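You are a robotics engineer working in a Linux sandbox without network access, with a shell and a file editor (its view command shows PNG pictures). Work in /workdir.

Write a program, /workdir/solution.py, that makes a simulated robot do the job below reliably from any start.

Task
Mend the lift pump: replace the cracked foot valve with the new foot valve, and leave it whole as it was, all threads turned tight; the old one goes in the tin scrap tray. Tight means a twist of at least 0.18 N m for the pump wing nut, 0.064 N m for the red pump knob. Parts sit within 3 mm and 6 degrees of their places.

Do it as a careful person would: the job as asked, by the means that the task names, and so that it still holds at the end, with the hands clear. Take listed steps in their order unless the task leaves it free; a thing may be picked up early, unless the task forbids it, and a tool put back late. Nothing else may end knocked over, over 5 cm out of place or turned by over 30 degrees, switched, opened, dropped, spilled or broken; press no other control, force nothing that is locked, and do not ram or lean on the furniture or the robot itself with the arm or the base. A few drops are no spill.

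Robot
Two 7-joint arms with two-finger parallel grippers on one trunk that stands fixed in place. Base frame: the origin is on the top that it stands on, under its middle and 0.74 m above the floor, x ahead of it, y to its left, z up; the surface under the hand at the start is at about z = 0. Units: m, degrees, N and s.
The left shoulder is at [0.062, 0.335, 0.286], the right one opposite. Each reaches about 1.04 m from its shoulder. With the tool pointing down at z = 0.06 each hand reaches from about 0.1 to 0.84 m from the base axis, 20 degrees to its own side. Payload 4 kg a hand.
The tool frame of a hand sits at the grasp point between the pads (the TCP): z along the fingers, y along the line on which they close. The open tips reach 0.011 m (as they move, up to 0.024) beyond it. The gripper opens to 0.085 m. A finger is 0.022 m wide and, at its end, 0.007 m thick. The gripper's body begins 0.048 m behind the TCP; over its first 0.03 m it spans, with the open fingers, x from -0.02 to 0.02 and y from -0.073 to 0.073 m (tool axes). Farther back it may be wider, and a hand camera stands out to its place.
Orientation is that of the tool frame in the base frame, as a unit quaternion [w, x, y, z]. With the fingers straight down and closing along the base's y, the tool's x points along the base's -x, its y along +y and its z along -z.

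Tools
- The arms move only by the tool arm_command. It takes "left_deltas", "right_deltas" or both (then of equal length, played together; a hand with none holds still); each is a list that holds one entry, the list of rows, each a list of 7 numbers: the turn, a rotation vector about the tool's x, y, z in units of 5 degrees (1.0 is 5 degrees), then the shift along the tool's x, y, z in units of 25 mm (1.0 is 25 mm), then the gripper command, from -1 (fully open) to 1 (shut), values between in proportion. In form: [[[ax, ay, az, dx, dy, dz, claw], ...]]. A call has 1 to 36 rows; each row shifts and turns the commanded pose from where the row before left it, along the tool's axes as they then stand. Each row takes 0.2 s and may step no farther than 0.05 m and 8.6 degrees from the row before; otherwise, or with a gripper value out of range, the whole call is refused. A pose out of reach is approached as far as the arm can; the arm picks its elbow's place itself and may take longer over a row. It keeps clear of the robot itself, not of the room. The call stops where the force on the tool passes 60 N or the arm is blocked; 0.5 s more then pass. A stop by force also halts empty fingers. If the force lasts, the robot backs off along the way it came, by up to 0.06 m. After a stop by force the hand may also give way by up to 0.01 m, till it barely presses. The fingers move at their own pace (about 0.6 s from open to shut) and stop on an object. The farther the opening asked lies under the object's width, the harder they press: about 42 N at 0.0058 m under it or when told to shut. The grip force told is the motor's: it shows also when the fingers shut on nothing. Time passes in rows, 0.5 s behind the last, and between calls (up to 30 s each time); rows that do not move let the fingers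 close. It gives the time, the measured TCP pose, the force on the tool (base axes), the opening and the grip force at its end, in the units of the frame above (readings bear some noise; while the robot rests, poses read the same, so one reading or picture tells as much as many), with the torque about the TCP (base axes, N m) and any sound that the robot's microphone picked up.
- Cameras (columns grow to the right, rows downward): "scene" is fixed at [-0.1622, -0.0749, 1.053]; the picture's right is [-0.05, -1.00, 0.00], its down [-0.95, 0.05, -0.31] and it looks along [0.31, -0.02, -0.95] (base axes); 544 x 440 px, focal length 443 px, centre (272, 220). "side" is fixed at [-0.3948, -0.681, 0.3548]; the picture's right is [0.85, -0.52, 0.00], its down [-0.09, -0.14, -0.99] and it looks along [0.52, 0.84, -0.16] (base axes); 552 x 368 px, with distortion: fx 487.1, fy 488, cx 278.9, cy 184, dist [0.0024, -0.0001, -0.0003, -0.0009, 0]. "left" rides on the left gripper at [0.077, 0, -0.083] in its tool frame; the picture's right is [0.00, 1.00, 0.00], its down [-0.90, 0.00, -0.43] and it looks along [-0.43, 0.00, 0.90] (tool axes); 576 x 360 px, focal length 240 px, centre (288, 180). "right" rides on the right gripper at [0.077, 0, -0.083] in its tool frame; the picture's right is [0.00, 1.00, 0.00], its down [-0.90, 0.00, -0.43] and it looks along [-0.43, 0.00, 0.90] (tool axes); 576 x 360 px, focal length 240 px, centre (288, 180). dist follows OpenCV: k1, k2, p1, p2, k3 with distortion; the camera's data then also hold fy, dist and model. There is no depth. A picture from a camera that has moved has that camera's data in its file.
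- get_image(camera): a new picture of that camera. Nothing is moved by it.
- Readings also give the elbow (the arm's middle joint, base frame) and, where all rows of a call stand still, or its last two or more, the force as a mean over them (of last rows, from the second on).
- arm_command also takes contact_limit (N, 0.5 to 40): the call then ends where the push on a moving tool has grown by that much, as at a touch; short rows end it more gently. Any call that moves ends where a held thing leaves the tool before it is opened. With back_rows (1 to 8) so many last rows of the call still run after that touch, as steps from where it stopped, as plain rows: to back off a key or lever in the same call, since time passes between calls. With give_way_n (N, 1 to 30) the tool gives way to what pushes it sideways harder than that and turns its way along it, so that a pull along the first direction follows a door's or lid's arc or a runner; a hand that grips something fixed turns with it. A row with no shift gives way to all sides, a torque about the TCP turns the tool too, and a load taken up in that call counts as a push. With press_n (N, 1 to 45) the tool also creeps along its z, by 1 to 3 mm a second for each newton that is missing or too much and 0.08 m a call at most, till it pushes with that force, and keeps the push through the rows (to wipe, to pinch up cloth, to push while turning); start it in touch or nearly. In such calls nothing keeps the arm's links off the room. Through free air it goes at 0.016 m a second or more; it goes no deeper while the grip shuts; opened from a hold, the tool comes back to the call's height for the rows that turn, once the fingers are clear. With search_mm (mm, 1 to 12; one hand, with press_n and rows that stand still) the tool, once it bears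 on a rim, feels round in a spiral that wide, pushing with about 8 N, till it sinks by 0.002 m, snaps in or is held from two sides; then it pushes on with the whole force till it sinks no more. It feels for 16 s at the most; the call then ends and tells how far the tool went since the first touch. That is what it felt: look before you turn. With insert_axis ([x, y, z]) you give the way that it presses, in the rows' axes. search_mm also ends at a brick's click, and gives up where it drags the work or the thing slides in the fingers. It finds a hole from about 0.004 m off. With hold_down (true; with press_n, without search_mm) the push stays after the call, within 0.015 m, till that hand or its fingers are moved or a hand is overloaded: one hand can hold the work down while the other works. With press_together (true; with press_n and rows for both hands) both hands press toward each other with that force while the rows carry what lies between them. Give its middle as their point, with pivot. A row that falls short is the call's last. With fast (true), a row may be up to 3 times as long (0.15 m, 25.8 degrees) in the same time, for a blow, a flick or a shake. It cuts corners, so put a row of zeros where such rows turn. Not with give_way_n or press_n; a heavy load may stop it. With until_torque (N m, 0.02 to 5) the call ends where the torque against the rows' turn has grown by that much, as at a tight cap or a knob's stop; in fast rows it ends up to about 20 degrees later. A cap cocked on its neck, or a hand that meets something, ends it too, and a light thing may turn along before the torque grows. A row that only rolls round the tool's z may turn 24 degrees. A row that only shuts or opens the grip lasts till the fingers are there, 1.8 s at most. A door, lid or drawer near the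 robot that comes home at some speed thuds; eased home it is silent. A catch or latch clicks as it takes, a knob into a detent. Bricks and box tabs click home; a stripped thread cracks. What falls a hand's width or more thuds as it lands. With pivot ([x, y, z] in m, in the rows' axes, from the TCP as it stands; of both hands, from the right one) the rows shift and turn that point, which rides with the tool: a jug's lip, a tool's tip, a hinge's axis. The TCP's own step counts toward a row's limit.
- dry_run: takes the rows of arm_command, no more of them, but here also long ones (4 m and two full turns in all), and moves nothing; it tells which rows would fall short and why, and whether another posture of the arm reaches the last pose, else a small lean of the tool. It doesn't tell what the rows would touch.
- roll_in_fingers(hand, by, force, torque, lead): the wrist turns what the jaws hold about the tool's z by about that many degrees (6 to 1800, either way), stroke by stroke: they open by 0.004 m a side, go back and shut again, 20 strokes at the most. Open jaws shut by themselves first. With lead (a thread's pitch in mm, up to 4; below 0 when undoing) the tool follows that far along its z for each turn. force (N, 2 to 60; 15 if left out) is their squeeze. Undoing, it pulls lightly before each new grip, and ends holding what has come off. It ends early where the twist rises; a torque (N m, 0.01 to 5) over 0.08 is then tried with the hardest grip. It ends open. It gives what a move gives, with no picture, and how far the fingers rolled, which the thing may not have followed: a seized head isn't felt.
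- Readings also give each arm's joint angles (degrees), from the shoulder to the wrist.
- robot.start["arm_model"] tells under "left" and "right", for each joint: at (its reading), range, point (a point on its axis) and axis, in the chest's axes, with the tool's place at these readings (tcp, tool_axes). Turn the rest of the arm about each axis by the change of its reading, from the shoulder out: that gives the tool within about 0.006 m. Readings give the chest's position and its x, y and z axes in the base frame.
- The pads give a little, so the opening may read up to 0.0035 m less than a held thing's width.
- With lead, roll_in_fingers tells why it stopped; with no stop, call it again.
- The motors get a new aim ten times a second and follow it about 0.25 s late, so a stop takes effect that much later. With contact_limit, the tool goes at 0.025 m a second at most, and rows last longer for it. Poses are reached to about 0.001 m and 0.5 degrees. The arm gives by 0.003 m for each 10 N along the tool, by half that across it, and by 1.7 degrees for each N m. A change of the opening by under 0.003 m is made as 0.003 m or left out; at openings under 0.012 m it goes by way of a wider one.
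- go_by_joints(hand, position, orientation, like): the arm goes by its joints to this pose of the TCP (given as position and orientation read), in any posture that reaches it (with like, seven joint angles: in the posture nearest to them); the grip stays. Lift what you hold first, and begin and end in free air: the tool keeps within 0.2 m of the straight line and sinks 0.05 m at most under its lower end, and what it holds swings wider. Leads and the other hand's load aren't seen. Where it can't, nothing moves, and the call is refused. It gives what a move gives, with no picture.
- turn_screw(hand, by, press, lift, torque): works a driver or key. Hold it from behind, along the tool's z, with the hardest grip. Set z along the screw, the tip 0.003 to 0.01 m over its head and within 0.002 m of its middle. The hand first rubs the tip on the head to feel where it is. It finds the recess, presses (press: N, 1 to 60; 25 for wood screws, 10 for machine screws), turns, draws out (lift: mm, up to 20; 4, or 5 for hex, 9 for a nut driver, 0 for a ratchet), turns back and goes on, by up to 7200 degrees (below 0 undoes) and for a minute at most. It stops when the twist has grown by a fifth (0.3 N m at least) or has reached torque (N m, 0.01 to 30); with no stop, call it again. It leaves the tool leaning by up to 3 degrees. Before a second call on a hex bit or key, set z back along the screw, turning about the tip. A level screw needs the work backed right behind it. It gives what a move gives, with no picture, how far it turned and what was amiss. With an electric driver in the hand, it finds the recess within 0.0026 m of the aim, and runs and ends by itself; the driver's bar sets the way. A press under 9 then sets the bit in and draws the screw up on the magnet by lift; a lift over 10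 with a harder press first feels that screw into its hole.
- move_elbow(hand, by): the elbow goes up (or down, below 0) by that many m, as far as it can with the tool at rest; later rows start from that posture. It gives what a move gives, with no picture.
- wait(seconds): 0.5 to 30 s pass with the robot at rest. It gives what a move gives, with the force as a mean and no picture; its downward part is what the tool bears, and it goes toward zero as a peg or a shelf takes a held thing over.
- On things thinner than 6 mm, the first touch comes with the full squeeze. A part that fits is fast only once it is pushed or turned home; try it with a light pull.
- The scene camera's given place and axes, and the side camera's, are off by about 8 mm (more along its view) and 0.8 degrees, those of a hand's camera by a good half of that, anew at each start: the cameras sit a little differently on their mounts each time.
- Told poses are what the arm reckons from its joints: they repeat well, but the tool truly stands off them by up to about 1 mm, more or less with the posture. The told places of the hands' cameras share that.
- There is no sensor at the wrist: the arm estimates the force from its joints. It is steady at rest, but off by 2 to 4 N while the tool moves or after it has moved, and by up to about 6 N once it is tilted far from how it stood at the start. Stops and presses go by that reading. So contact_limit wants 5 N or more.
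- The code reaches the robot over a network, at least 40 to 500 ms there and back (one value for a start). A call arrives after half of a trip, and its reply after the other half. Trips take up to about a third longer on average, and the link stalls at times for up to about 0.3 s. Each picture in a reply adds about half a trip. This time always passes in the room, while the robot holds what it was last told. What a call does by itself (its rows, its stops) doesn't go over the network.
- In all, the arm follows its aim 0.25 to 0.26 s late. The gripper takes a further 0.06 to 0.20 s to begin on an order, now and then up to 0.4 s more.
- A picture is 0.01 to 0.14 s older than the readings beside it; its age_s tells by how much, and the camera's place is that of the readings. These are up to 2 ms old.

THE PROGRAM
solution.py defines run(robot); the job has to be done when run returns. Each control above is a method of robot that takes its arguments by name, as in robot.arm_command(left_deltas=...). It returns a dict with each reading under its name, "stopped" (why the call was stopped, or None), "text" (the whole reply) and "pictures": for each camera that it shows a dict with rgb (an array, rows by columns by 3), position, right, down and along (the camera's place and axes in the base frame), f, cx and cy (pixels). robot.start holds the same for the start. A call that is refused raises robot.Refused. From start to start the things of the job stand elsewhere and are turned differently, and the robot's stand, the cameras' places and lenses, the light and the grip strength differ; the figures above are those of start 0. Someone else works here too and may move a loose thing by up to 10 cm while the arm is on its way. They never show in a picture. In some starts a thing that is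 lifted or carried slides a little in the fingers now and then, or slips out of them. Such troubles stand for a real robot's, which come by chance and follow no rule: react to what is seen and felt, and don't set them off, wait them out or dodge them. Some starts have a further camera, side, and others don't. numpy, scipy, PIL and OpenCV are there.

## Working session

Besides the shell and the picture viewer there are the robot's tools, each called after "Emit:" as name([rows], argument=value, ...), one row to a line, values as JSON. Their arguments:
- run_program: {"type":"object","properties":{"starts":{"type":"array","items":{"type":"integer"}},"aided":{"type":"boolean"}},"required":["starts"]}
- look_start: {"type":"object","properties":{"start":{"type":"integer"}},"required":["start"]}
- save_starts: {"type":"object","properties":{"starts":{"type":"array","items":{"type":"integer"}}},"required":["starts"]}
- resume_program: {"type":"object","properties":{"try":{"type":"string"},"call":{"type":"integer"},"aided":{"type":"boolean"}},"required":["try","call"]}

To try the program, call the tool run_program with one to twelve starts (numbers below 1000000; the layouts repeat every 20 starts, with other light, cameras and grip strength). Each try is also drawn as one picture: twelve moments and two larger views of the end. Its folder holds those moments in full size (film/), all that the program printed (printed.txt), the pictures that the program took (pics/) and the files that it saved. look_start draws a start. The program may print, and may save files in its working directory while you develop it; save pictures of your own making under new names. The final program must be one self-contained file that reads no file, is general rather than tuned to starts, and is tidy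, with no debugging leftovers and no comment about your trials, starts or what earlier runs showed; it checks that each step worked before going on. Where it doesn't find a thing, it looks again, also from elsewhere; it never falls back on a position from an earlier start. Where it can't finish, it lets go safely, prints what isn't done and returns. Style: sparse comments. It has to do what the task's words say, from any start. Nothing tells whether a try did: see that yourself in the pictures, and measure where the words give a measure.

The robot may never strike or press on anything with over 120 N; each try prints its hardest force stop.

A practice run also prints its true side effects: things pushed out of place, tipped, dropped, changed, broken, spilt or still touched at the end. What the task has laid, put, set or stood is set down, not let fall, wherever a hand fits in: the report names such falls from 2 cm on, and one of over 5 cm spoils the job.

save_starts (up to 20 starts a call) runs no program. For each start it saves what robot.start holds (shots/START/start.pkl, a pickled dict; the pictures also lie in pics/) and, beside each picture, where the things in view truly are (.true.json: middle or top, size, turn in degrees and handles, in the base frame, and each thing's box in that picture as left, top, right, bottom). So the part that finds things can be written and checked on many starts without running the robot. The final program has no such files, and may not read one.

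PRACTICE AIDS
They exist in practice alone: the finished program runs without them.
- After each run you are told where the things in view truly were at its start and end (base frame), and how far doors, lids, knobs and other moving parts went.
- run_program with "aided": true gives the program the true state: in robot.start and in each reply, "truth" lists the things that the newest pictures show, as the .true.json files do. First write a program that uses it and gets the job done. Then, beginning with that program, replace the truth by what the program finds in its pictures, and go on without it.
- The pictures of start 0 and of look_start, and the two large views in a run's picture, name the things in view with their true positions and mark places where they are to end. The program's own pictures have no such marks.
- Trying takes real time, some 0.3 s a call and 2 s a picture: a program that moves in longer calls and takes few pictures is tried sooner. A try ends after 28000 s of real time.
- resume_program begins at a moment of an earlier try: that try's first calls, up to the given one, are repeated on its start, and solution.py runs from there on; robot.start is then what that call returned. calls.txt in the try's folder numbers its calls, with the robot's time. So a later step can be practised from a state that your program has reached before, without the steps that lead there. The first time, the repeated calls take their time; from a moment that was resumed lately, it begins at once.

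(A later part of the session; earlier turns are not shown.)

```bash
cd /workdir && ls && cmp solution.py old/final_046.py; wc -l src/*.py solution.py; diff -rq src old/src_050
```

```text
base.py
build.py
col.py
dbg.py
dims.pkl
dims.py
dv.py
e1.py
e2.py
e3.py
ed.py
ev.py
ev2.py
fv.py
geo.py
hook_drop.py
hook_phase.py
hook_shoot.py
hook_tight.py
hook_topple.py
hook_tray.py
knob.py
knob2.py
lay.py
lay2.py
lg.sh
lib0.py
mock.py
mock_prev.py
mockdev.py
mont.py
old
pics
post.py
runs
seq.py
sh.py
shotlib.py
shots
solution.py
src
start0
summ.py
t1.py
t10.py
t11.py
t12.py
t13.py
t14.py
t15.py
t16.py
t17.py
t18.py
t19.py
t2.py
t20.py
t21.py
t22.py
t23.py
t24.py
t25.py
t26.py
t27.py
t28.py
t29.py
t3.py
t30.py
t31.py
t32.py
t33.py
t34.py
t35.py
t36.py
t37.py
t38.py
t39.py
t4.py
t40.py
t41.py
t42.py
t43.py
t44.py
t45.py
t46.py
t47.py
t48.py
t49.py
t5.py
t50.py
t51.py
t52.py
t6.py
t7.py
t8.py
t9.py
v
vis.py
   215 src/a_base.py
   277 src/b_parts.py
   264 src/c_eyes.py
   118 src/d_room.py
   653 src/e_job.py
   170 src/z_dev.py
  1519 solution.py
  3216 total
```

```bash
cd /workdir && cat src/e_job.py
```

```text
CLEAR, SURE, LIKELY, FAINT = 0.7, 0.5, 0.28, 0.17
LOOKOUT = 0.32
# The shut fingertips go round a nut at this radius, so many degrees behind the wing that they push.
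ORBIT, BEHIND = 0.0235, 38
# N on a wing. The last push bears 11 to 19 mm from the stud, which makes 0.28 to 0.5 N m.
SNUG, PUSH = 6, 26


class Handler:
    """Finds, picks up, carries and sets down the loose parts."""

    def __init__(self, robot, stand, things):
        self.robot, self.stand, self.room = robot, stand, Room(stand, things)
        self.arms = [Arm(robot, 'right'), Arm(robot, 'left')]
        self.eyes, self.worker, self.active = Eyes(robot, self.room, self.arms), None, None

    def travel(self, arm, p, R, width=None):
        width = arm.width if width is None else width
        why = arm.follow(self.room.route(arm, p, R, width), rehearse=True)
        if why == SHORT:
            high = 0.36 + (arm.load.tips if arm.load else 0)
            arm.go(arm.within_reach(at(arm.aim, high), arm.aim_R))
            arm.swing(arm.within_reach(at(p, high), R), R)
            why = arm.follow(self.room.route(arm, p, R, width), rehearse=True)
        if why:
            raise Retry('the way was blocked: ' + why)
        arm.settle()

    def approach(self, arm, p, R, width):
        if apart(self.use(arm).aim, p) > 0.04 or np.linalg.norm(turn_of(arm.aim_R.T @ R)) > 60:
            self.travel(arm, p, R, width)
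        else:
            arm.go(p, R, width)

    def withdraw(self, arm):
        if not arm.folded:
            self.travel(arm, *arm.ready)

    def use(self, arm):
        """Clears the table of the other arm, and has this one's camera calibrated."""
        other = self.arms[arm is self.arms[0]]
        if not other.folded:
            self.withdraw(other)
            other.fold()
        if arm.folded:
            arm.unfold()
        self.active = arm
        if self.stand.seen and not arm.calibrated:
            arm.calibrated = True
            self.eyes.fit(self.stand, self.circle(arm, self.stand), LEVEL / 5, calibrate=True)
        return arm

    def views_from(self, arm, places, rolls):
        """Views from these places, or from as far above them as is safe; those that the arm can't get to are left out."""
        for p, roll in zip(places, rolls):
            self.use(arm)
            R, blocks = upright(bearing(p - arm.shoulder) + 180 + roll), self.room.blocks()
            p = arm.within_reach(p, R)
            p = p + UP * blocks.rise(p, R, [OPEN])
            if blocks.clearance(p, R, OPEN) > 0.01 and not arm.follow(self.room.route(arm, p, R, OPEN), rehearse=True):
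                arm.settle()
                yield self.eyes.look(arm)

    @staticmethod
    def rolls(arm, roll):
        return (roll, 0, -roll) if arm.sign * arm.joints[6] > 0 else (-roll, 0, roll)

    def circle(self, arm, pump):
        """Three views of the pump from different sides, places and heights."""
        top = max([(pump.points[:, 2]).max()] + [points[:, 2].max() for thing in self.room.known() for points in thing.bulk() if apart(thing.p, pump.p) < 0.1])
        places = [at(pump.p + pump.R[:, 0] * along, top + above) for along, above in ((0.05, 0.09), (0, 0.05), (-0.05, 0.09))]
        views = list(self.views_from(arm, places, self.rolls(arm, 100)))
        if len(views) < 3:
            views += self.views_from(arm, places[::-1], self.rolls(arm, 60))
        if len(views) < 2:
            raise Retry('the hand does not get over the pump')
        return views

    def nearest_arm(self, p):
        return min(self.arms, key=lambda arm: max(abs(apart(p, arm.shoulder) - 0.46), 0.17) + 0.01 * (arm is not self.active))

    def lookouts(self, near):
        """Views to search in: from above that place, from the scene camera, and from places all round."""
        centre = self.stand.p if self.stand.seen else np.array([0.3, 0, 0])
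        ring = sorted([centre + 0.25 * heading(a) for a in range(0, 360, 60)], key=lambda p: apart(p, near))
        for place in [near] + [p for p in ring if p[0] > 0.05 and self.room.holds(p, 0.1)]:
            arm = self.nearest_arm(place)
            yield from self.views_from(arm, [at(place, LOOKOUT)] * 3, self.rolls(arm, 120) if place is near else (90, -90))
            if place is near:
                self.withdraw(self.active)
                yield self.eyes.look()

    def hunt(self, part):
        """Looks for a part that is not where it was, and makes out how it stands or lies."""
        part.seen, decoys = False, []
        for view in self.lookouts(part.p):
            score, guess = self.eyes.search(part, [view], lambda spot: all(apart(spot, p) > 0.025 for p in decoys))
            score, guess = max((score, guess), self.eyes.best([part.at_home(self.stand)], [view]), key=lambda found: found[0])
            if score > LIKELY:
                if self.study(part, guess):
                    return
                decoys.append(guess.mark)
        raise Failed('the %s is nowhere to be seen' % part.name)

    def study(self, part, guess):
        middle, size = guess.p + guess.R @ centre_of(guess.points), np.linalg.norm(np.ptp(guess.points, axis=0))
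        arm = self.nearest_arm(middle)
        views, inward = [], heading(bearing(self.stand.p - middle))
        for offset, roll in (((0, 0, 0.07), 110), ((0.07, 0, 0.1), 70), (0.09 * inward + 0.1 * UP, 110)):
            if len(views) < 2:
                views += self.views_from(arm, [middle + offset + UP * 0.6 * size] * 3, self.rolls(arm, roll))
        if len(views) < 2:
            return False
        near = [self.eyes.search(part, views[k:] + views[:k], lambda spot: apart(spot, middle) < 0.04 + size / 2 + middle[2])[1] for k in (0, 1)]
        score, found = self.eyes.best([self.eyes.fit(g, views) for g in (guess, *near) if g], views)
        free, floor = self.eyes.fit(found, views, FREE), self.room.surface(middle) - 0.004 - 0.004 * part.tall
        for guesses, margin in (([free], 0.06 * found.stands), (self.eyes.leaning(free, views), 0.06)):
            askew_score, askew = self.eyes.best([g for g in guesses if g.lowest > floor], views)
            if askew and askew_score > score + margin:
                score, found = askew_score, askew
        if score > (LIKELY if apart(found.p, part.p) < 0.004 else part.sure):
            part.pose, part.shapes, part.seen = found.pose, found.shapes, True
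        return part.seen

    def examine(self, arm, part):
        """Checks from close above that the part is about where it is thought to be, and corrects its pose."""
        views = [self.eyes.look(arm)]
        guesses = [part.posed(part.p, spun(yaw) @ part.R) for yaw in ((0, 30, 60, 90, -30, -60) if isinstance(part, Nut) and part.stands else (0,))]
        moves = LEVEL * (1, 1, 1, 1, 1, not (isinstance(part, Valve) and part.stands))
        score, found = self.eyes.best([self.eyes.fit(guess, views, moves) for guess in guesses[:1]], views)
        if score < CLEAR and len(guesses) > 1:
            score, found = self.eyes.best([self.eyes.fit(guess, views, moves) for guess in guesses], views)
        part.seen = score > (LIKELY if apart(found.p, part.p) < 0.004 else CLEAR)
        if part.seen:
            part.pose = found.pose
        return part.seen

    def confirm(self, arm, part):
        if not (part.seen and self.examine(arm, part)):
            self.hunt(part)

    def best(self, arms, poses, width, without=(), liked=None, brush=0.005):
        """The most comfortable of these tool poses, with the arm for it."""
        blocks, ranked = self.room.blocks(without), []
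        for arm in arms:
            for p, R, cost in poses:
                if arm.reaches(p, R) and arm.reaches(p + UP * 0.05, R):
                    free, roll = blocks.clearance(p, R, width), arm.roll(p, R)
                    if free > -brush:
                        cost += (tilt(R @ DOWN) / 4 + 100 * max(0.035 - free, 0) + 3000 * max(0.003 - free, 0) + max(abs(roll) - 90, 0) / 20
                                 + abs(roll - arm.joints[6]) / 300 + max(-25 - arm.inward(p, R), 0) + 5 * (arm is not (liked or self.worker)))
                        ranked.append((cost, len(ranked), arm, p, R))
        if not ranked:
            raise Failed('no hand gets there')
        return min(ranked)[2:]

    def take(self, part, liked=None):
        """Finds the part, grips it and lifts it clear; returns the arm that holds it."""
        for _ in range(5):
            before, unmoved = part.p, False
            if not part.seen:
                self.hunt(part)
                unmoved = np.linalg.norm(part.p - before) < 0.008
            arm, p, R = self.best(self.arms, part.grasps(), part.opening, self.room.stack(part), liked, brush=0.015)
            self.travel(self.use(arm), self.above(part, p, R), R, part.opening)
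            before, before_R = part.pose
            part.seen = self.examine(arm, part) or unmoved
            spin = part.R @ before_R.T
            if part.seen and apart(part.p, before) < 0.006 and np.linalg.norm(turn_of(spin)) < 8:
                self.grip(arm, part, part.p + spin @ (p - before), spin @ R)
                if not self.pull(arm, 0.008):
                    self.release(arm, part.lowest)
                    part.stuck(self.stand)
                    raise Retry('the %s is stuck' % part.name)
                self.lift(arm)
                if part.tall and not part.stood:
                    self.check_grip(arm)
                return arm
        part.seen = False
        raise Retry('the %s is never where it seemed' % part.name)

    def above(self, part, p, R):
        """Where the guarded descent to a grip begins: for a fallen or hemmed-in part, above all that the hand might brush."""
        roomy = part.stands and self.room.blocks(self.room.stack(part)).clearance(p + UP * part.hover, R, part.opening) > 0.005
        return p + UP * max(part.hover, 0 if roomy else self.room.blocks().rise(p, R, [part.opening]))

    def grip(self, arm, part, p, R):
        self.approach(arm, self.above(part, p, R), R, part.opening)
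        touched = arm.go(p, contact_limit=8) and arm.p[2] > p[2] + 0.003
        if not touched:
            arm.go(width=0)
        least, most = (part.width - 0.004, part.width) if part.stands else (0.008, np.ptp(part.points @ part.R.T @ R[:, 1]))
        if touched or not least < arm.gap < most + 0.004:
            part.seen, part.missed = False, part.missed + [(p, R)]
            raise Retry('the fingers missed the ' + part.name)
        part.missed = []
        part.held, part.stood, arm.load = (R.T @ (part.p - at(p, arm.p[2])), R.T @ part.R), part.stands, part

    def pull(self, arm, by):
        """Whether the held part comes up under a light pull."""
        z = arm.p[2]
        arm.go(at(arm.aim, z + by))
        if arm.p[2] > z + by / 2:
            return True
        arm.go(at(arm.aim, z))
        return False

    def lift(self, arm):
        if isinstance(arm.load, Plunger) and arm.load.stands:
            arm.load.slide(Plunger.HANGING)
        why = arm.go(arm.aim + UP * max(self.room.blocks().rise(arm.aim, arm.aim_R, [arm.gap], arm.load), 0.025), step=0.02)
        if why:
            raise Retry('the %s did not come up: %s' % (arm.load.name, why))
        arm.settle()

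    def check_grip(self, arm):
        """Corrects how the part sits in the fingers. Its depth along the line of sight can't be told, and is kept."""
        part, view = arm.load, self.eyes.look(arm)
        pads = arm.p + arm.R[:, 2] * (TIP - 0.007)
        across = np.cross(arm.R[:, 1], pads - view.frame()[0])
        moves = np.array([[*across * 0.002 / np.linalg.norm(across), 0, 0, 0], [0, 0, 0, *arm.R[:, 1] * part.play[0]], [0, 0, 0, *part.R[:, 2] * part.play[1]]])
        score, found = self.eyes.best([self.eyes.fit(part, [view], moves, pads)], [view])
        if score < CLEAR and part.tall:
            swung = self.eyes.best([part.swung(pads, arm.R[:, 1] * by) for by in range(-96, 97, 8)], [view])[1]
            score, found = self.eyes.best([found, self.eyes.fit(swung, [view], moves, pads)], [view])
        if score > SURE:
            part.pose, part.shapes, part.held = found.pose, found.shapes, (arm.R.T @ (found.p - arm.p), arm.R.T @ found.R)
        return view

    def carry(self, arm, poses, above, without=()):
        """Carries the held part to above the handiest of these poses (each with a cost), and returns that pose."""
        part = arm.load
        _, p, R = self.best([arm], [(*part.tool_for(p, R), cost) for p, R, cost in poses], part.opening, without)
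        self.travel(arm, p + UP * above, R)
        return part.pose_in(p, R)

    def lower(self, arm, p, R, start, limit=6):
        """Brings the held part down to this pose until it touches; returns how far it stays above it."""
        tool, tool_R = arm.load.tool_for(p, R)
        arm.go(tool + UP * start, tool_R, step=0.02)
        arm.go(tool - UP * 0.005, contact_limit=limit)
        return arm.p[2] - tool[2]

    def release(self, arm, floor):
        """Lets go of a part that bears on that height, and rises clear of it."""
        part, arm.load = arm.load, None
        part.pose, part.held, part.seen = (at(part.p, floor), spun(part.yaw)), None, part.stood and tilt(part.R) < 15
        arm.go(width=max(part.opening, min(arm.gap + 0.018, OPEN)))
        arm.go(arm.aim + part.hover * (UP if tilt(arm.R @ DOWN) < 40 else -arm.R[:, 2]))
        arm.settle()

    def resting(self, part, spot, R):
        return spot - at(R[:, 2] * part.height / 2, (part.points @ R[2]).min()), R

    def park(self, arm, taker=None):
        """Stands the held part on a free piece of the table for the next grip, or lays it there if this grip can't right it."""
        part, taker = arm.load, taker or self.worker
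        spots, needed = self.room.free_spots(part, [arm, taker]), part.lean_needed(arm.R)
        spot, by_foot = spots[0][0], part.tall and (arm.p - part.p) @ part.R[:, 2] < 0.024
        awkward = by_foot or needed > STEEPEST + part.sway and apart(part.middle, spot) > 0.04
        lean = 0 if awkward and tilt(part.R) < 140 else np.clip(needed, -35, STEEPEST)
        if lean > 35:
            return self.stand_up(arm, lean, spots[:720:6])
        easy = [yaw for yaw in range(0, 360, 15) if abs(taker.roll(spot, upright(yaw))) < 125]
        ways = [part.posed(*self.resting(part, spot, upright(yaw, lean) @ part.held[1])) for yaw in range(0, 360, 15)]
        p, R = self.carry(arm, [(*way.pose, 0 if any(map(way.handy, easy)) else 5) for way in ways], 0.03)
        self.check_grip(arm)
        self.lower(arm, p, R, 0.028)
        self.release(arm, 0)
        self.confirm(arm, part)

    def stand_up(self, arm, lean, spots):
        """Sets down a part that was gripped lying, with the hand leaning to one side until it is almost level."""
        part, tools = arm.load, [upright(yaw, lean) for yaw in range(0, 360, 15)]
        poses = [(*part.tool_for(*self.resting(part, spot, R @ part.held[1])), cost) for (spot, cost), R in product(spots, tools) if arm.leans_aside(spot, R)]
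< truncated lines 278-348 >
        if score < 0.65:
            raise Retry('the pump is not clearly seen')
        self.eyes.fit(pump, [scene], 0 * LEVEL, calibrate=True)
        self.stand.pose, self.stand.seen, self.worker.calibrated = pump.pose, True, True
        for part in (*fitted, self.old):
            home = part.at_home(self.stand)
            part.pose, part.shapes, part.seen = home.pose, home.shapes, True
        for part in (self.barrel, self.plunger):
            part.grips = {yaw: cost + 6 * (abs(self.worker.roll(pump.p, upright(pump.yaw + yaw))) > 145) for yaw, cost in type(part).grips.items()}
        for nut in self.nuts:
            nut.R = self.eyes.best([nut.posed(nut.p, nut.R @ spun(yaw)) for yaw in range(-90, 90, 10)], views)[1].R
        for thing in (self.leaflet, self.new):
            standing = thing.posed(*thing.pose)
            standing.rests = [(0, 0)]
            found = self.first_sight([scene, *views], lambda view: self.eyes.search(standing, [view]), LIKELY)
            thing.pose, thing.seen = (found or self.stand).pose, bool(found)
        if not self.new.seen:
            self.hunt(self.new)
        self.find_tray([scene, *views])

    def find_tray(self, views=()):
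        near, self.tray.seen = self.tray.p if self.tray.seen else self.stand.p, False
        for view in chain(views, self.lookouts(near)):
            score, rough = self.eyes.tray(view, self.stand.p, 0.45)
            if score > FAINT:
                inward = heading(bearing(self.stand.p - rough[0]))
                places = [at(rough[0] + inward * by, 0.18) for by in (0, 0, 0.05, 0.05, 0.05, 0.1)]
                close = islice(self.views_from(self.active, places, (0, 70, -70, 110, 0, -110)), 2)
                pose = self.first_sight(close, lambda view: self.eyes.tray(view, rough[0], 0.04), LIKELY)
                if pose:
                    self.tray.pose, self.tray.seen = pose, True
                    return
        raise Failed('the scrap tray is nowhere to be seen')

    def facing(self, nut):
        """The handier of the two tool headings along the line of the studs."""
        return min((self.stand.yaw, self.stand.yaw + 180), key=lambda yaw: abs(self.worker.roll(self.home(nut), upright(yaw))))

    def look_at(self, nut):
        """Makes sure that the nut is on its stud, and sees how its wings stand."""
        arm = self.worker
        arm.go(nut.p + UP * (nut.tips + TIP + 0.03), upright(self.facing(nut) - 45), nut.opening)
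        arm.settle()
        self.confirm(arm, nut)
        if apart(nut.p, self.home(nut)) > 0.004 or nut.p[2] < COVER_Z - 0.01:
            nut.undone = None
            raise Retry('the %s is not on its stud' % nut.name)
        nut.pose = at((nut.p + self.home(nut)) / 2, COVER_Z + PITCH * nut.undone / 360), spun(nut.yaw)

    def reach_in(self, nut, p, R):
        arm = self.worker
        self.approach(arm, at(p, 0.215), R, 0.0)
        arm.go(p + UP * 0.016)
        if arm.go(p, contact_limit=8) and arm.p[2] > p[2] + 0.003:
            arm.go(at(p, 0.21))
            self.look_at(nut)
            raise Retry('the fingers landed on a wing')

    def finger(self, nut, sense):
        """Sets the shut fingertips down between the wings. Returns their stop for each further turn of the nut."""
        stud, wings, undone = self.home(nut), nut.yaw + 180, nut.undone
        R = turn(12 * heading(bearing(stud - self.stand.p) + 90)) @ upright(self.facing(nut))

        def stop(by):
            tips = stud + ORBIT * heading(wings + by - BEHIND * sense) + UP * (0.009 + PITCH * np.clip(undone + by, 0, THREAD) / 360)
            return tips - TIP * R[:, 2], R, 0.0

        self.reach_in(nut, stop((BEHIND - 90) * sense)[0], R)
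        return stop

    def turned_by(self, nut, by):
        nut.undone = np.clip(nut.undone + by, 0, THREAD)
        nut.pose = self.home(nut) + UP * PITCH * nut.undone / 360, spun(nut.yaw + by)

    def unscrew(self, nut):
        """Spins the nut almost off with the fingertips; the last part turn is made with its hub in the grip."""
        arm, yaw = self.use(self.worker), self.facing(nut)
        for _ in range(14):
            by = max(THREAD - 20 - nut.undone, 200)
            by -= (nut.yaw + by - yaw + 45) % 180
            stop = self.finger(nut, 1)
            run = np.linspace(BEHIND - 90, by, int(by / 22) + 4)[1:]
            arm.follow([stop(a) for a in run])
            self.turned_by(nut, max(run[arm.rows_done - 1], 0))
            arm.go(arm.aim + UP * 0.025)
            self.look_at(nut)
            wings = wrap(nut.yaw - yaw, 180)
            if -62 < wings < 0:
                self.grip(arm, nut, nut.p + UP * (nut.tips + TIP), upright(yaw + wings))
                arm.go(R=upright(yaw + 42))
                if self.pull(arm, 0.004):
                    nut.undone = None
                    self.lift(arm)
                    return arm
                self.release(arm, nut.p[2])
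        raise Failed('the %s does not come off' % nut.name)

    def take_off(self, part):
        self.park(self.unscrew(part) if getattr(part, 'undone', None) is not None else self.take(part))

    def scrap(self):
        old, tray = self.old, self.tray
        tools = [upright(yaw, lean) for yaw in range(0, 360, 15) for lean in (0, 10, -10, 20, -20)]
        if not old.seen:
            self.hunt(old)
        if not tray.seen or tray.holds(old):
            self.find_tray()
        if tray.holds(old):
            return
        carrier = self.best(self.arms, [(at(tray.p, 0.012) - TIP * R[:, 2], R, 0) for R in tools], old.opening, [tray])[0]
        arm = self.take(old, carrier)
        if arm is not carrier:
            self.park(arm, carrier)
            arm = self.take(old, carrier)
        for _ in range(3):
            p, R = self.carry(arm, [(*self.resting(old, at(tray.p, TRAY_FLOOR), R @ old.held[1]), 0) for R in tools], 0.1, [tray])
            score, pose = self.eyes.tray(self.check_grip(arm), tray.p, 0.13)
            if score < LIKELY:
                break
            tray.pose = pose
            if apart(tray.p, p) < 0.02:
                if self.lower(arm, at(tray.p, p[2]), R, 0.04) < 0.009:
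                    self.release(arm, TRAY_FLOOR)
                    views = [self.eyes.look(arm)]
                    old.seen = self.eyes.best([self.eyes.fit(old, views)], views)[0] > LIKELY
                    if old.seen:
                        return
                break
        tray.seen = False
        raise Retry('the cracked valve is not in the tray')

    def insert(self, arm, p, R, start, slack=0.0015):
        """Lowers the held part into its place, and feels for that if it catches on a rim."""
        if self.lower(arm, p, R, start) < slack:
            return True
        for search in [{}] * arm.load.tall + [{'search_mm': 4}]:
            felt = arm.follow([(arm.aim, arm.aim_R, arm.width)] * 3, press_n=8, **search) or ''
            if 'it sank' in felt or arm.load.p[2] < p[2] + slack:
                return True
        return False

    def seat(self, part):
        """Puts the new valve or the barrel on the pump's plate."""
        arm, home = self.fetch(part), self.home(part)
        if part is self.new:
            turns, above = [spun(self.stand.yaw + yaw - arm.yaw + part.yaw) for yaw in range(45, 360, 90)], 0.014
        else:
            turns, above = [self.stand.R], 0.032
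        p, R = self.carry(arm, [(home, R, 0) for R in turns], above + 0.012, [self.new])
        self.check_grip(arm)
        if not self.insert(arm, p, R, above) or part.p[2] > SEAT_Z + 0.007:
            part.stood = False
            raise Retry('the %s does not go home' % part.name)
        self.release(arm, SEAT_Z)
        self.confirm(arm, part)
        part.seen = np.linalg.norm(part.p - home) < 0.003 and part.stands
        if not part.seen or part is self.barrel and abs(wrap(part.yaw - self.stand.yaw)) > 3.5:
            raise Retry('the %s is not in its place' % part.name)

    def cover_is_down(self, arm):
        p, views = at(self.stand.p, self.plunger.p[2]), [self.eyes.look(arm)]
        states = [self.plunger.posed(p, self.stand.R).slide(COVER_Z + high - p[2], slant) for high, slant in ((0, 0), (0.018, 0), (0.009, 9), (0.009, -9))]
        score, found = self.eyes.best(states, views)
        return score > SURE and found is states[0]

    def press_cover(self, nut):
        """Presses on the cover on both sides of this nut's stud, where it may be cocked; returns whether it lies home there."""
        arm, p = self.use(self.worker), self.home(nut) + UP * TIP
        self.travel(arm, p + UP * 0.03, upright(self.facing(nut)), 0.02)
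        for limit in (10, 20, 35):
            arm.go(p - UP * 0.006, contact_limit=limit)
            down = arm.p[2] < p[2] + 0.002
            if down:
                break
        arm.go(p + UP * 0.03)
        return down

    def close(self):
        """Leads the piston into the barrel and the cover over the studs."""
        plunger, home = self.plunger, self.home(self.plunger)
        arm = self.fetch(plunger)
        _, R = self.carry(arm, [(home, self.stand.R, 0), (home, self.stand.R @ spun(180), 30)], 0.088, [self.barrel, self.new])
        self.check_grip(arm)
        for nudge in (0, 0, 1.2, -1.2, 2.4, -2.4):
            if not self.insert(arm, at(home, 0.085), R @ spun(nudge), max(plunger.p[2] - 0.095, 0.03), 0.003) or plunger.p[2] > 0.115:
                break
            if plunger.p[2] > 0.088:
                self.lower(arm, at(home, 0.085), R @ spun(nudge), plunger.p[2] - 0.085, 10)
            if self.cover_is_down(arm):
                if self.lower(arm, home, plunger.R, 0.014, 10) > 0.008:
                    break
                plunger.slide(Plunger.FITTED)
                self.release(arm, PISTON_Z)
                self.confirm(arm, plunger)
                square = apart(plunger.p, home) < 0.003 and abs(wrap(plunger.yaw - self.stand.yaw, 180)) < 3
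                if square and all(self.press_cover(nut) for nut in self.nuts):
                    return
                break
            arm.go(arm.aim + UP * (0.116 - plunger.p[2]), step=0.02)
            self.check_grip(arm)
        raise Retry('the cover does not go home')

    def start_thread(self, nut):
        arm, yaw, p = self.fetch(nut), self.facing(nut), self.home(nut) + UP * PITCH * THREAD / 360
        R = spun(yaw + 28 - arm.yaw + nut.yaw)
        self.travel(arm, *nut.tool_for(p + UP * 0.024, R))
        for _ in range(2):
            self.check_grip(arm)
            if self.insert(arm, p, R, 0.01, 0.001):
                tool, tool_R = nut.tool_for(nut.p - UP * 0.0005, spun(-70) @ nut.R)
                arm.go(arm.aim + tool - arm.p, tool_R)
                if not self.pull(arm, 0.004):
                    nut.undone = THREAD - 70
                    self.release(arm, p[2])
                    return self.look_at(nut)
            arm.go(arm.aim + UP * 0.02)
            arm.go(R=nut.tool_for(p, R)[1])
        raise Retry('the %s does not take the thread' % nut.name)

    def spin_down(self, nut):
        """Spins the nut down with the fingertips; returns whether it came to bear."""
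        arm, seat, stop = self.worker, -nut.undone, self.finger(nut, -1)
        by, push = 90 - BEHIND, 0
        while push < SNUG and by > seat - 400:
            run = np.arange(by, seat + 100, -22.5)[1:]
            if len(run):
                arm.follow([stop(a) for a in run], contact_limit=14)
                by = run[arm.rows_done - 1]
            else:
                by -= 20
                arm.follow([stop(by)] * 2, lag=0.035)
            push = heading(nut.yaw + by - 90) @ arm.force
        arm.follow([stop(by + 20), stop(by + 45), (stop(by + 45)[0] + UP * 0.025, arm.aim_R, 0.0)])
        self.turned_by(nut, by + 10)
        self.look_at(nut)
        return push >= SNUG

    def push_wing(self, nut):
        """Pushes square on the outer half of a wing; returns whether it bore the whole push without turning away."""
        arm, facing, outward = self.worker, self.facing(nut), bearing(self.home(nut) - self.stand.p)
        wing = outward - 30 + wrap(nut.yaw - 18 - outward + 30, 180)
        ahead, R = heading(wing - 90), upright(facing + wrap(wing - facing, 90))
        start = self.home(nut) + 0.022 * heading(wing) - 0.025 * ahead + UP * (0.009 + TIP)
        self.reach_in(nut, start, R)
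        push = way = 0
        while push < PUSH and way < 0.021 and ahead @ (arm.aim - start) < 0.05:
            if arm.follow([(arm.aim + ahead * np.clip((PUSH + 3 - push) / 3000, 0.0015, 0.005), R, 0.0)] * 2, lag=0.035):
                break
            push, way = -ahead @ arm.force, ahead @ (arm.p - start)
        back = arm.p - 0.003 * ahead
        arm.follow([(back, R, 0.0), (back, R, 0.0), (back + UP * 0.025, R, 0.0)], step=0.02)
        self.turned_by(nut, -18)
        self.look_at(nut)
        return push >= PUSH and way < 0.021

    def fasten(self, nut):
        if nut.undone is None:
            self.start_thread(nut)
        self.use(self.worker)
        for _ in range(4):
            if not self.spin_down(nut):
                break
            if self.push_wing(nut):
                if nut.undone < 200:
                    return
                break
        self.take_off(nut)
        raise Retry('the %s did not come tight on the cover' % nut.name)

    def attempt(self, step, *args):
        for tried in range(8):
            try:
                if tried:
                    self.recover()
                return step(*args)
            except (Retry, self.robot.Refused) as why:
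                print('Trying again:', why)
        raise Failed('it went wrong too often')

    def give_up(self):
        for step, *args in [(self.recover,)] * 2 + [(self.withdraw, arm) for arm in self.arms]:
            try:
                step(*args)
            except (Failed, self.robot.Refused) as why:
                print('While letting go:', why)

    def run(self):
        steps = [('find the pump, the new valve and the tray', self.survey),
                 *[('take off the ' + part.name, self.take_off, part) for part in (*self.nuts, self.plunger, self.barrel)],
                 ('put the cracked valve in the tray', self.scrap),
                 *[('put in the ' + part.name, self.seat, part) for part in (self.new, self.barrel)],
                 ('put on the plunger and cover', self.close),
                 *[('tighten the ' + nut.name, self.fasten, nut) for nut in self.nuts],
                 ('take the hand away', lambda: self.withdraw(self.active))]
        for k, (_, *step) in enumerate(steps):
            try:
                self.attempt(*step)
            except Failed as why:
                print('Stopped, as %s. Not done: %s.' % (why, '; '.join(name for name, *_ in steps[k:])))
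                return self.give_up()
        print('The pump is mended.')


def run(robot):
    Job(robot).run()
```

```bash
cd /workdir && sed -n 272,352p src/e_job.py
```

```text
        self.confirm(arm, part)

    def stand_up(self, arm, lean, spots):
        """Sets down a part that was gripped lying, with the hand leaning to one side until it is almost level."""
        part, tools = arm.load, [upright(yaw, lean) for yaw in range(0, 360, 15)]
        poses = [(*part.tool_for(*self.resting(part, spot, R @ part.held[1])), cost) for (spot, cost), R in product(spots, tools) if arm.leans_aside(spot, R)]
        _, tool, tool_R = self.best([arm], poses, part.opening)
        over, plumb = at(tool, part.height + 0.07), upright(yaw_lean(tool_R @ DOWN)[0])
        over += UP * self.room.blocks().rise(over, plumb, [part.opening], part)
        self.travel(arm, over, plumb)
        try:
            self.travel(arm, tool + UP * 0.05, tool_R)
            if isinstance(part, Plunger):
                part.slide(Plunger.HANGING)
            p, R = part.pose_in(tool, tool_R)
            self.check_grip(arm)
            self.lower(arm, p, R, 0.025)
            self.release(arm, 0)
        finally:
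            arm.go(at(arm.aim, over[2]))
            arm.go(over, plumb)
        self.hunt(part)

    def fetch(self, part):
        """Has the working arm hold the part straight, by way of the table if it can't at once."""
        for _ in range(10):
            arm = self.take(part)
            if arm is self.worker and part.stood and part.handy(arm.yaw) and tilt(arm.aim_R @ DOWN) < 5.5:
                return arm
            self.park(arm)
        raise Failed('the %s cannot be gripped straight' % part.name)

    def recover(self):
        """After a mishap: sets down what is held, or lets go, and lets things come to rest."""
        arm = self.active
        if arm and arm.load:
            self.lift(arm)
            self.park(arm)
        elif arm:
            arm.go(width=min(arm.gap + 0.012, OPEN))
            arm.go(arm.aim + UP * self.room.blocks().rise(arm.aim, arm.aim_R, [arm.gap]))
            arm.note(self.robot.wait(seconds=1.5))


class Job(Handler):
    def __init__(self, robot):
        self.tray, self.leaflet, self.plunger, self.barrel = Tray(), Leaflet(), Plunger(), Barrel()
        self.nuts = [Nut('first wing nut', STUD), Nut('second wing nut', -STUD)]
        self.old, self.new = Valve('cracked valve', BLACK), Valve('new valve', BRASS)
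        super().__init__(robot, Stand(), [self.tray, self.leaflet, self.plunger, self.barrel, *self.nuts, self.old, self.new])

    def home(self, part):
        return part.at_home(self.stand).p

    def first_sight(self, views, search, least):
        for view in views:
            score, found = search(view)
            if score > least:
                return found
        return None

    def survey(self):
        for arm in self.arms:
            self.withdraw(arm)
        self.stand.pose, self.stand.seen = (np.zeros(3), np.eye(3)), False
        fitted = [self.plunger, self.barrel, *self.nuts]
        pump = Thing('pump', [shape for part in fitted for shape in part.at_home(self.stand).placed()] + self.stand.shapes)
        scene = self.eyes.look()
        rough = (self.first_sight([scene], lambda view: self.eyes.search(pump, [view]), SURE)
                 or self.first_sight(self.lookouts(np.array([0.3, 0, 0])), lambda view: self.eyes.search(pump, [view]), SURE))
        if not rough:
            raise Failed('the pump is nowhere to be seen')
        self.worker = min(self.arms, key=lambda arm: abs(apart(rough.p, arm.shoulder) - 0.45) - 0.03 * arm.sign)
        views = self.circle(self.use(self.worker), rough)
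        pump = self.eyes.fit(rough, views, 3 * LEVEL, calibrate=True)
        pump = self.eyes.best([pump, pump.posed(pump.p, pump.R @ spun(180))], views)[1]
        score, pump = self.eyes.best([self.eyes.fit(pump, views, calibrate=True, stages=(120, 260))], views)
        if score < 0.65:
            raise Retry('the pump is not clearly seen')
        self.eyes.fit(pump, [scene], 0 * LEVEL, calibrate=True)
        self.stand.pose, self.stand.seen, self.worker.calibrated = pump.pose, True, True
```

```bash
cd /workdir && cat src/a_base.py
```

```text
"""Mends the lift pump: strips it, swaps the foot valve, and builds it up again with its wing nuts tight."""
import copy
import re
from itertools import chain, islice, product

import cv2
import numpy as np
from scipy.spatial.transform import Rotation

UP = np.array([0.0, 0.0, 1.0])
DOWN = np.diag([-1.0, 1.0, -1.0])
OPEN, TIP = 0.085, 0.024
UPPER, FORE, WRIST = 0.4208, 0.3143, 0.3095
NEAR, FAR = 0.25, 0.718
SHORT = 'the arm falls short'


class Failed(Exception):
    """A step that cannot be done."""


class Retry(Failed):
    """A step that went wrong and can be begun again."""


def turn(vector):
    return Rotation.from_rotvec(np.radians(vector)).as_matrix()


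def turn_of(R):
    return np.degrees(Rotation.from_matrix(R).as_rotvec())


def spun(yaw):
    return turn(UP * yaw)


def upright(yaw, lean=0.0):
    return spun(yaw) @ DOWN @ turn([0, lean, 0])


def heading(deg):
    return np.array([np.cos(np.radians(deg)), np.sin(np.radians(deg)), 0.0])


def bearing(v):
    return float(np.degrees(np.arctan2(v[1], v[0])))


def wrap(deg, span=360.0):
    return (deg + span / 2) % span - span / 2


def at(p, z):
    return np.array([p[0], p[1], z])


def apart(a, b):
    return float(np.hypot(a[0] - b[0], a[1] - b[1]))


def angle_of(cosine):
    return float(np.degrees(np.arccos(np.clip(cosine, -1, 1))))


def tilt(R):
    return angle_of(R[2, 2])


def yaw_lean(R):
    """Splits an orientation into a turn about the vertical and a following lean."""
    axis = np.cross(UP, R[:, 2])
    lean = axis / max(np.linalg.norm(axis), 1e-9) * tilt(R)
    return bearing((turn(-lean) @ R)[:, 0]), lean


def nearest_on(a, b, p):
    return a + (b - a) * np.clip((p - a) @ (b - a) / max((b - a) @ (b - a), 1e-12), 0, 1)


class Arm:
    """One arm. `aim` is the commanded pose, from which rows are reckoned; `p` and `R` are the measured one."""

    def __init__(self, robot, side):
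        self.robot, self.side = robot, side
        self.sign = 1 if side == 'right' else -1
        self.shoulder = np.array([0.062, -0.335 * self.sign, 0.286])
        self.width, self.load, self.folded, self.calibrated = OPEN, None, False, False
        self.note(robot.start)
        self.aim, self.aim_R, self.free_moves, self.rows_done = self.p, self.R, 0, 0

    def note(self, reply):
        w, x, y, z = reply[self.side + '_orientation']
        self.p, self.R = np.array(reply[self.side + '_position'], float), Rotation.from_quat([x, y, z, w]).as_matrix()
        self.force, self.gap, self.joints, self.elbow = (reply[self.side + key] for key in ('_wrist_force', '_finger_gap', '_joint angles', '_elbow'))
        if self.load:
            self.load.pose = self.load.pose_in(self.p, self.R)
        return reply['stopped']

    @property
    def yaw(self):
        return yaw_lean(self.R @ DOWN)[0]

    def roll(self, p, R):
        """The last joint's angle at this pose, with the elbow straight up."""
        return wrap(180 + self.sign * (yaw_lean(R @ DOWN)[0] - bearing(p - self.shoulder)))

    def posture(self, p, R):
        """The joint angles for this pose with the elbow straight up."""
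        wrist = p - WRIST * R[:, 2] - self.shoulder
        far, out = np.linalg.norm(wrist), heading(bearing(wrist))
        upper = angle_of(wrist[2] / far) - angle_of((UPPER**2 + far**2 - FORE**2) / (2 * UPPER * far))
        elbow = 180 - angle_of((UPPER**2 + FORE**2 - far**2) / (2 * UPPER * FORE))
        axis = np.cross(UP, out)
        forearm = turn(axis * (upper + elbow)) @ UP
        bend = np.copysign(angle_of(forearm @ R[:, 2]), np.cross(forearm, R[:, 2]) @ axis)
        return [self.sign * bearing(out), upper, 0, elbow, 0, bend, self.roll(p, R)]

    def within_reach(self, p, R):
        """The nearest place at this height, on the line from the shoulder, that the arm gets to."""
        wrist = p - WRIST * R[:, 2] - self.shoulder
        level = np.hypot(*wrist[:2])
        return p + heading(bearing(wrist)) * (np.clip(level, NEAR, np.sqrt(max(FAR**2 - wrist[2]**2, NEAR**2))) - level)

    def reaches(self, p, R):
        return apart(self.within_reach(p, R), p) < 1e-6 and abs(self.posture(p, R)[5]) < 113 and abs(self.roll(p, R)) < 160

    def inward(self, p, R):
        """The wrist's bearing towards the other arm. Far below 0, the elbow may meet a wall beside the robot."""
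        return self.sign * bearing(p - WRIST * R[:, 2] - self.shoulder)

    def leans_aside(self, p, R):
        """Whether the hand gets into this steep lean without its wrist straightening on the way."""
        return 55 < abs(self.roll(p, R)) < 110 and self.inward(p, R) > 20

    def rows(self, stops, step):
        """Rows through the stops (place, orientation, opening), each with the pose that it aims at."""
        p, R, out = self.aim, self.aim_R, []
        for goal, goal_R, width in stops:
            p0, R0, spin = p, R, turn_of(R.T @ goal_R)
            n = max(1, int(np.ceil(max(np.linalg.norm(goal - p) / step, np.linalg.norm(spin) / 8.3) - 0.01)))
            for k in range(1, n + 1):
                shift = np.round(R.T @ (p0 + (goal - p0) * k / n - p), 4)
                twist = np.round(turn_of(R.T @ R0 @ turn(spin * k / n)), 1)
                p, R = p + R @ shift, R @ turn(twist)
                out.append(([*map(float, twist / 5), *map(float, shift / 0.025), float(1 - 2 * width / OPEN)], p, R, width))
        return out

    def follow(self, stops, step=0.045, rehearse=False, lag=0.012, **options):
        """Moves through the stops; returns why the move was cut short, or None."""
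        rows = self.rows(stops, step)
        for first in range(0, len(rows), 36):
            part = rows[first:first + 36]
            deltas = {self.side + '_deltas': [[row[0] for row in part]]}
            if rehearse and self.side + ' hand would fall short' in self.robot.dry_run(**deltas):
                return SHORT
            why = self.note(self.robot.arm_command(**deltas, **options))
            last = re.search(r'row (\d+)', why or '')
            n = min(int(last.group(1)), len(part)) if last else len(part)
            line = [self.aim] + [row[1] for row in part]
            _, self.aim, self.aim_R, self.width = part[n - 1]
            self.rows_done = first + n
            if why and "on the row's line" in why:
                near = [nearest_on(line[i - 1], line[i], self.p) for i in range(max(1, n - 3), n + 1)]
                self.aim, self.free_moves = min(near, key=lambda q: np.linalg.norm(q - self.p)), 0
            elif why or 'press_n' in options:
                self.aim, self.aim_R, self.free_moves = self.p, self.R, 0
            elif np.linalg.norm(self.p - self.aim) > lag:
                self.aim, self.aim_R, self.free_moves, why = self.p, self.R, 0, SHORT
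            self.mind_load(why)
            if why:
                return why
        return None

    def mind_load(self, why):
        if self.load and (self.gap < 0.002 or 'left the tool' in (why or '')):
            part, self.load = self.load, None
            part.held, part.seen = None, False
            raise Retry('the %s slipped out' % part.name)

    def go(self, p=None, R=None, width=None, **options):
        return self.follow([(self.aim if p is None else p, self.aim_R if R is None else R,
                             self.width if width is None else width)], **options)

    def settle(self):
        """In free air: draws the reckoned aim toward the measured pose, and keeps the elbow up."""
        self.free_moves += 1
        gain = max(1 / self.free_moves, 0.2)
        self.aim, self.aim_R = self.aim + gain * (self.p - self.aim), turn(gain * turn_of(self.R @ self.aim_R.T)) @ self.aim_R
        sag = self.shoulder[2] + UPPER * np.cos(np.radians(self.posture(self.p, self.R)[1])) - self.elbow[2]
        if sag > 0.04:
            self.mind_load(self.note(self.robot.move_elbow(hand=self.side, by=float(sag))))

    def swing(self, p, R):
        x, y, z, w = map(float, Rotation.from_matrix(R).as_quat())
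        why = self.note(self.robot.go_by_joints(hand=self.side, position=[*map(float, p)], orientation=[w, x, y, z],
                                                like=[*map(float, self.posture(p, R))]))
        self.aim, self.aim_R, self.free_moves = (self.p, self.R, 0) if why else (p, R, 4)
        self.mind_load(why)
        if why:
            raise Retry('the arm was stopped: ' + why)

    # The arm folds and unfolds straight ahead of its shoulder, so that the elbow never swings out sideways.
    @property
    def ready(self):
        return at(self.shoulder + [0.33, 0, 0], 0.40), upright(180)

    def fold(self):
        R = upright(180, 65)
        self.swing(at(self.shoulder + [0.14, 0, 0], 0.74) + WRIST * R[:, 2], R)
        self.folded = True

    def unfold(self):
        self.swing(*self.ready)
        self.folded = False
```

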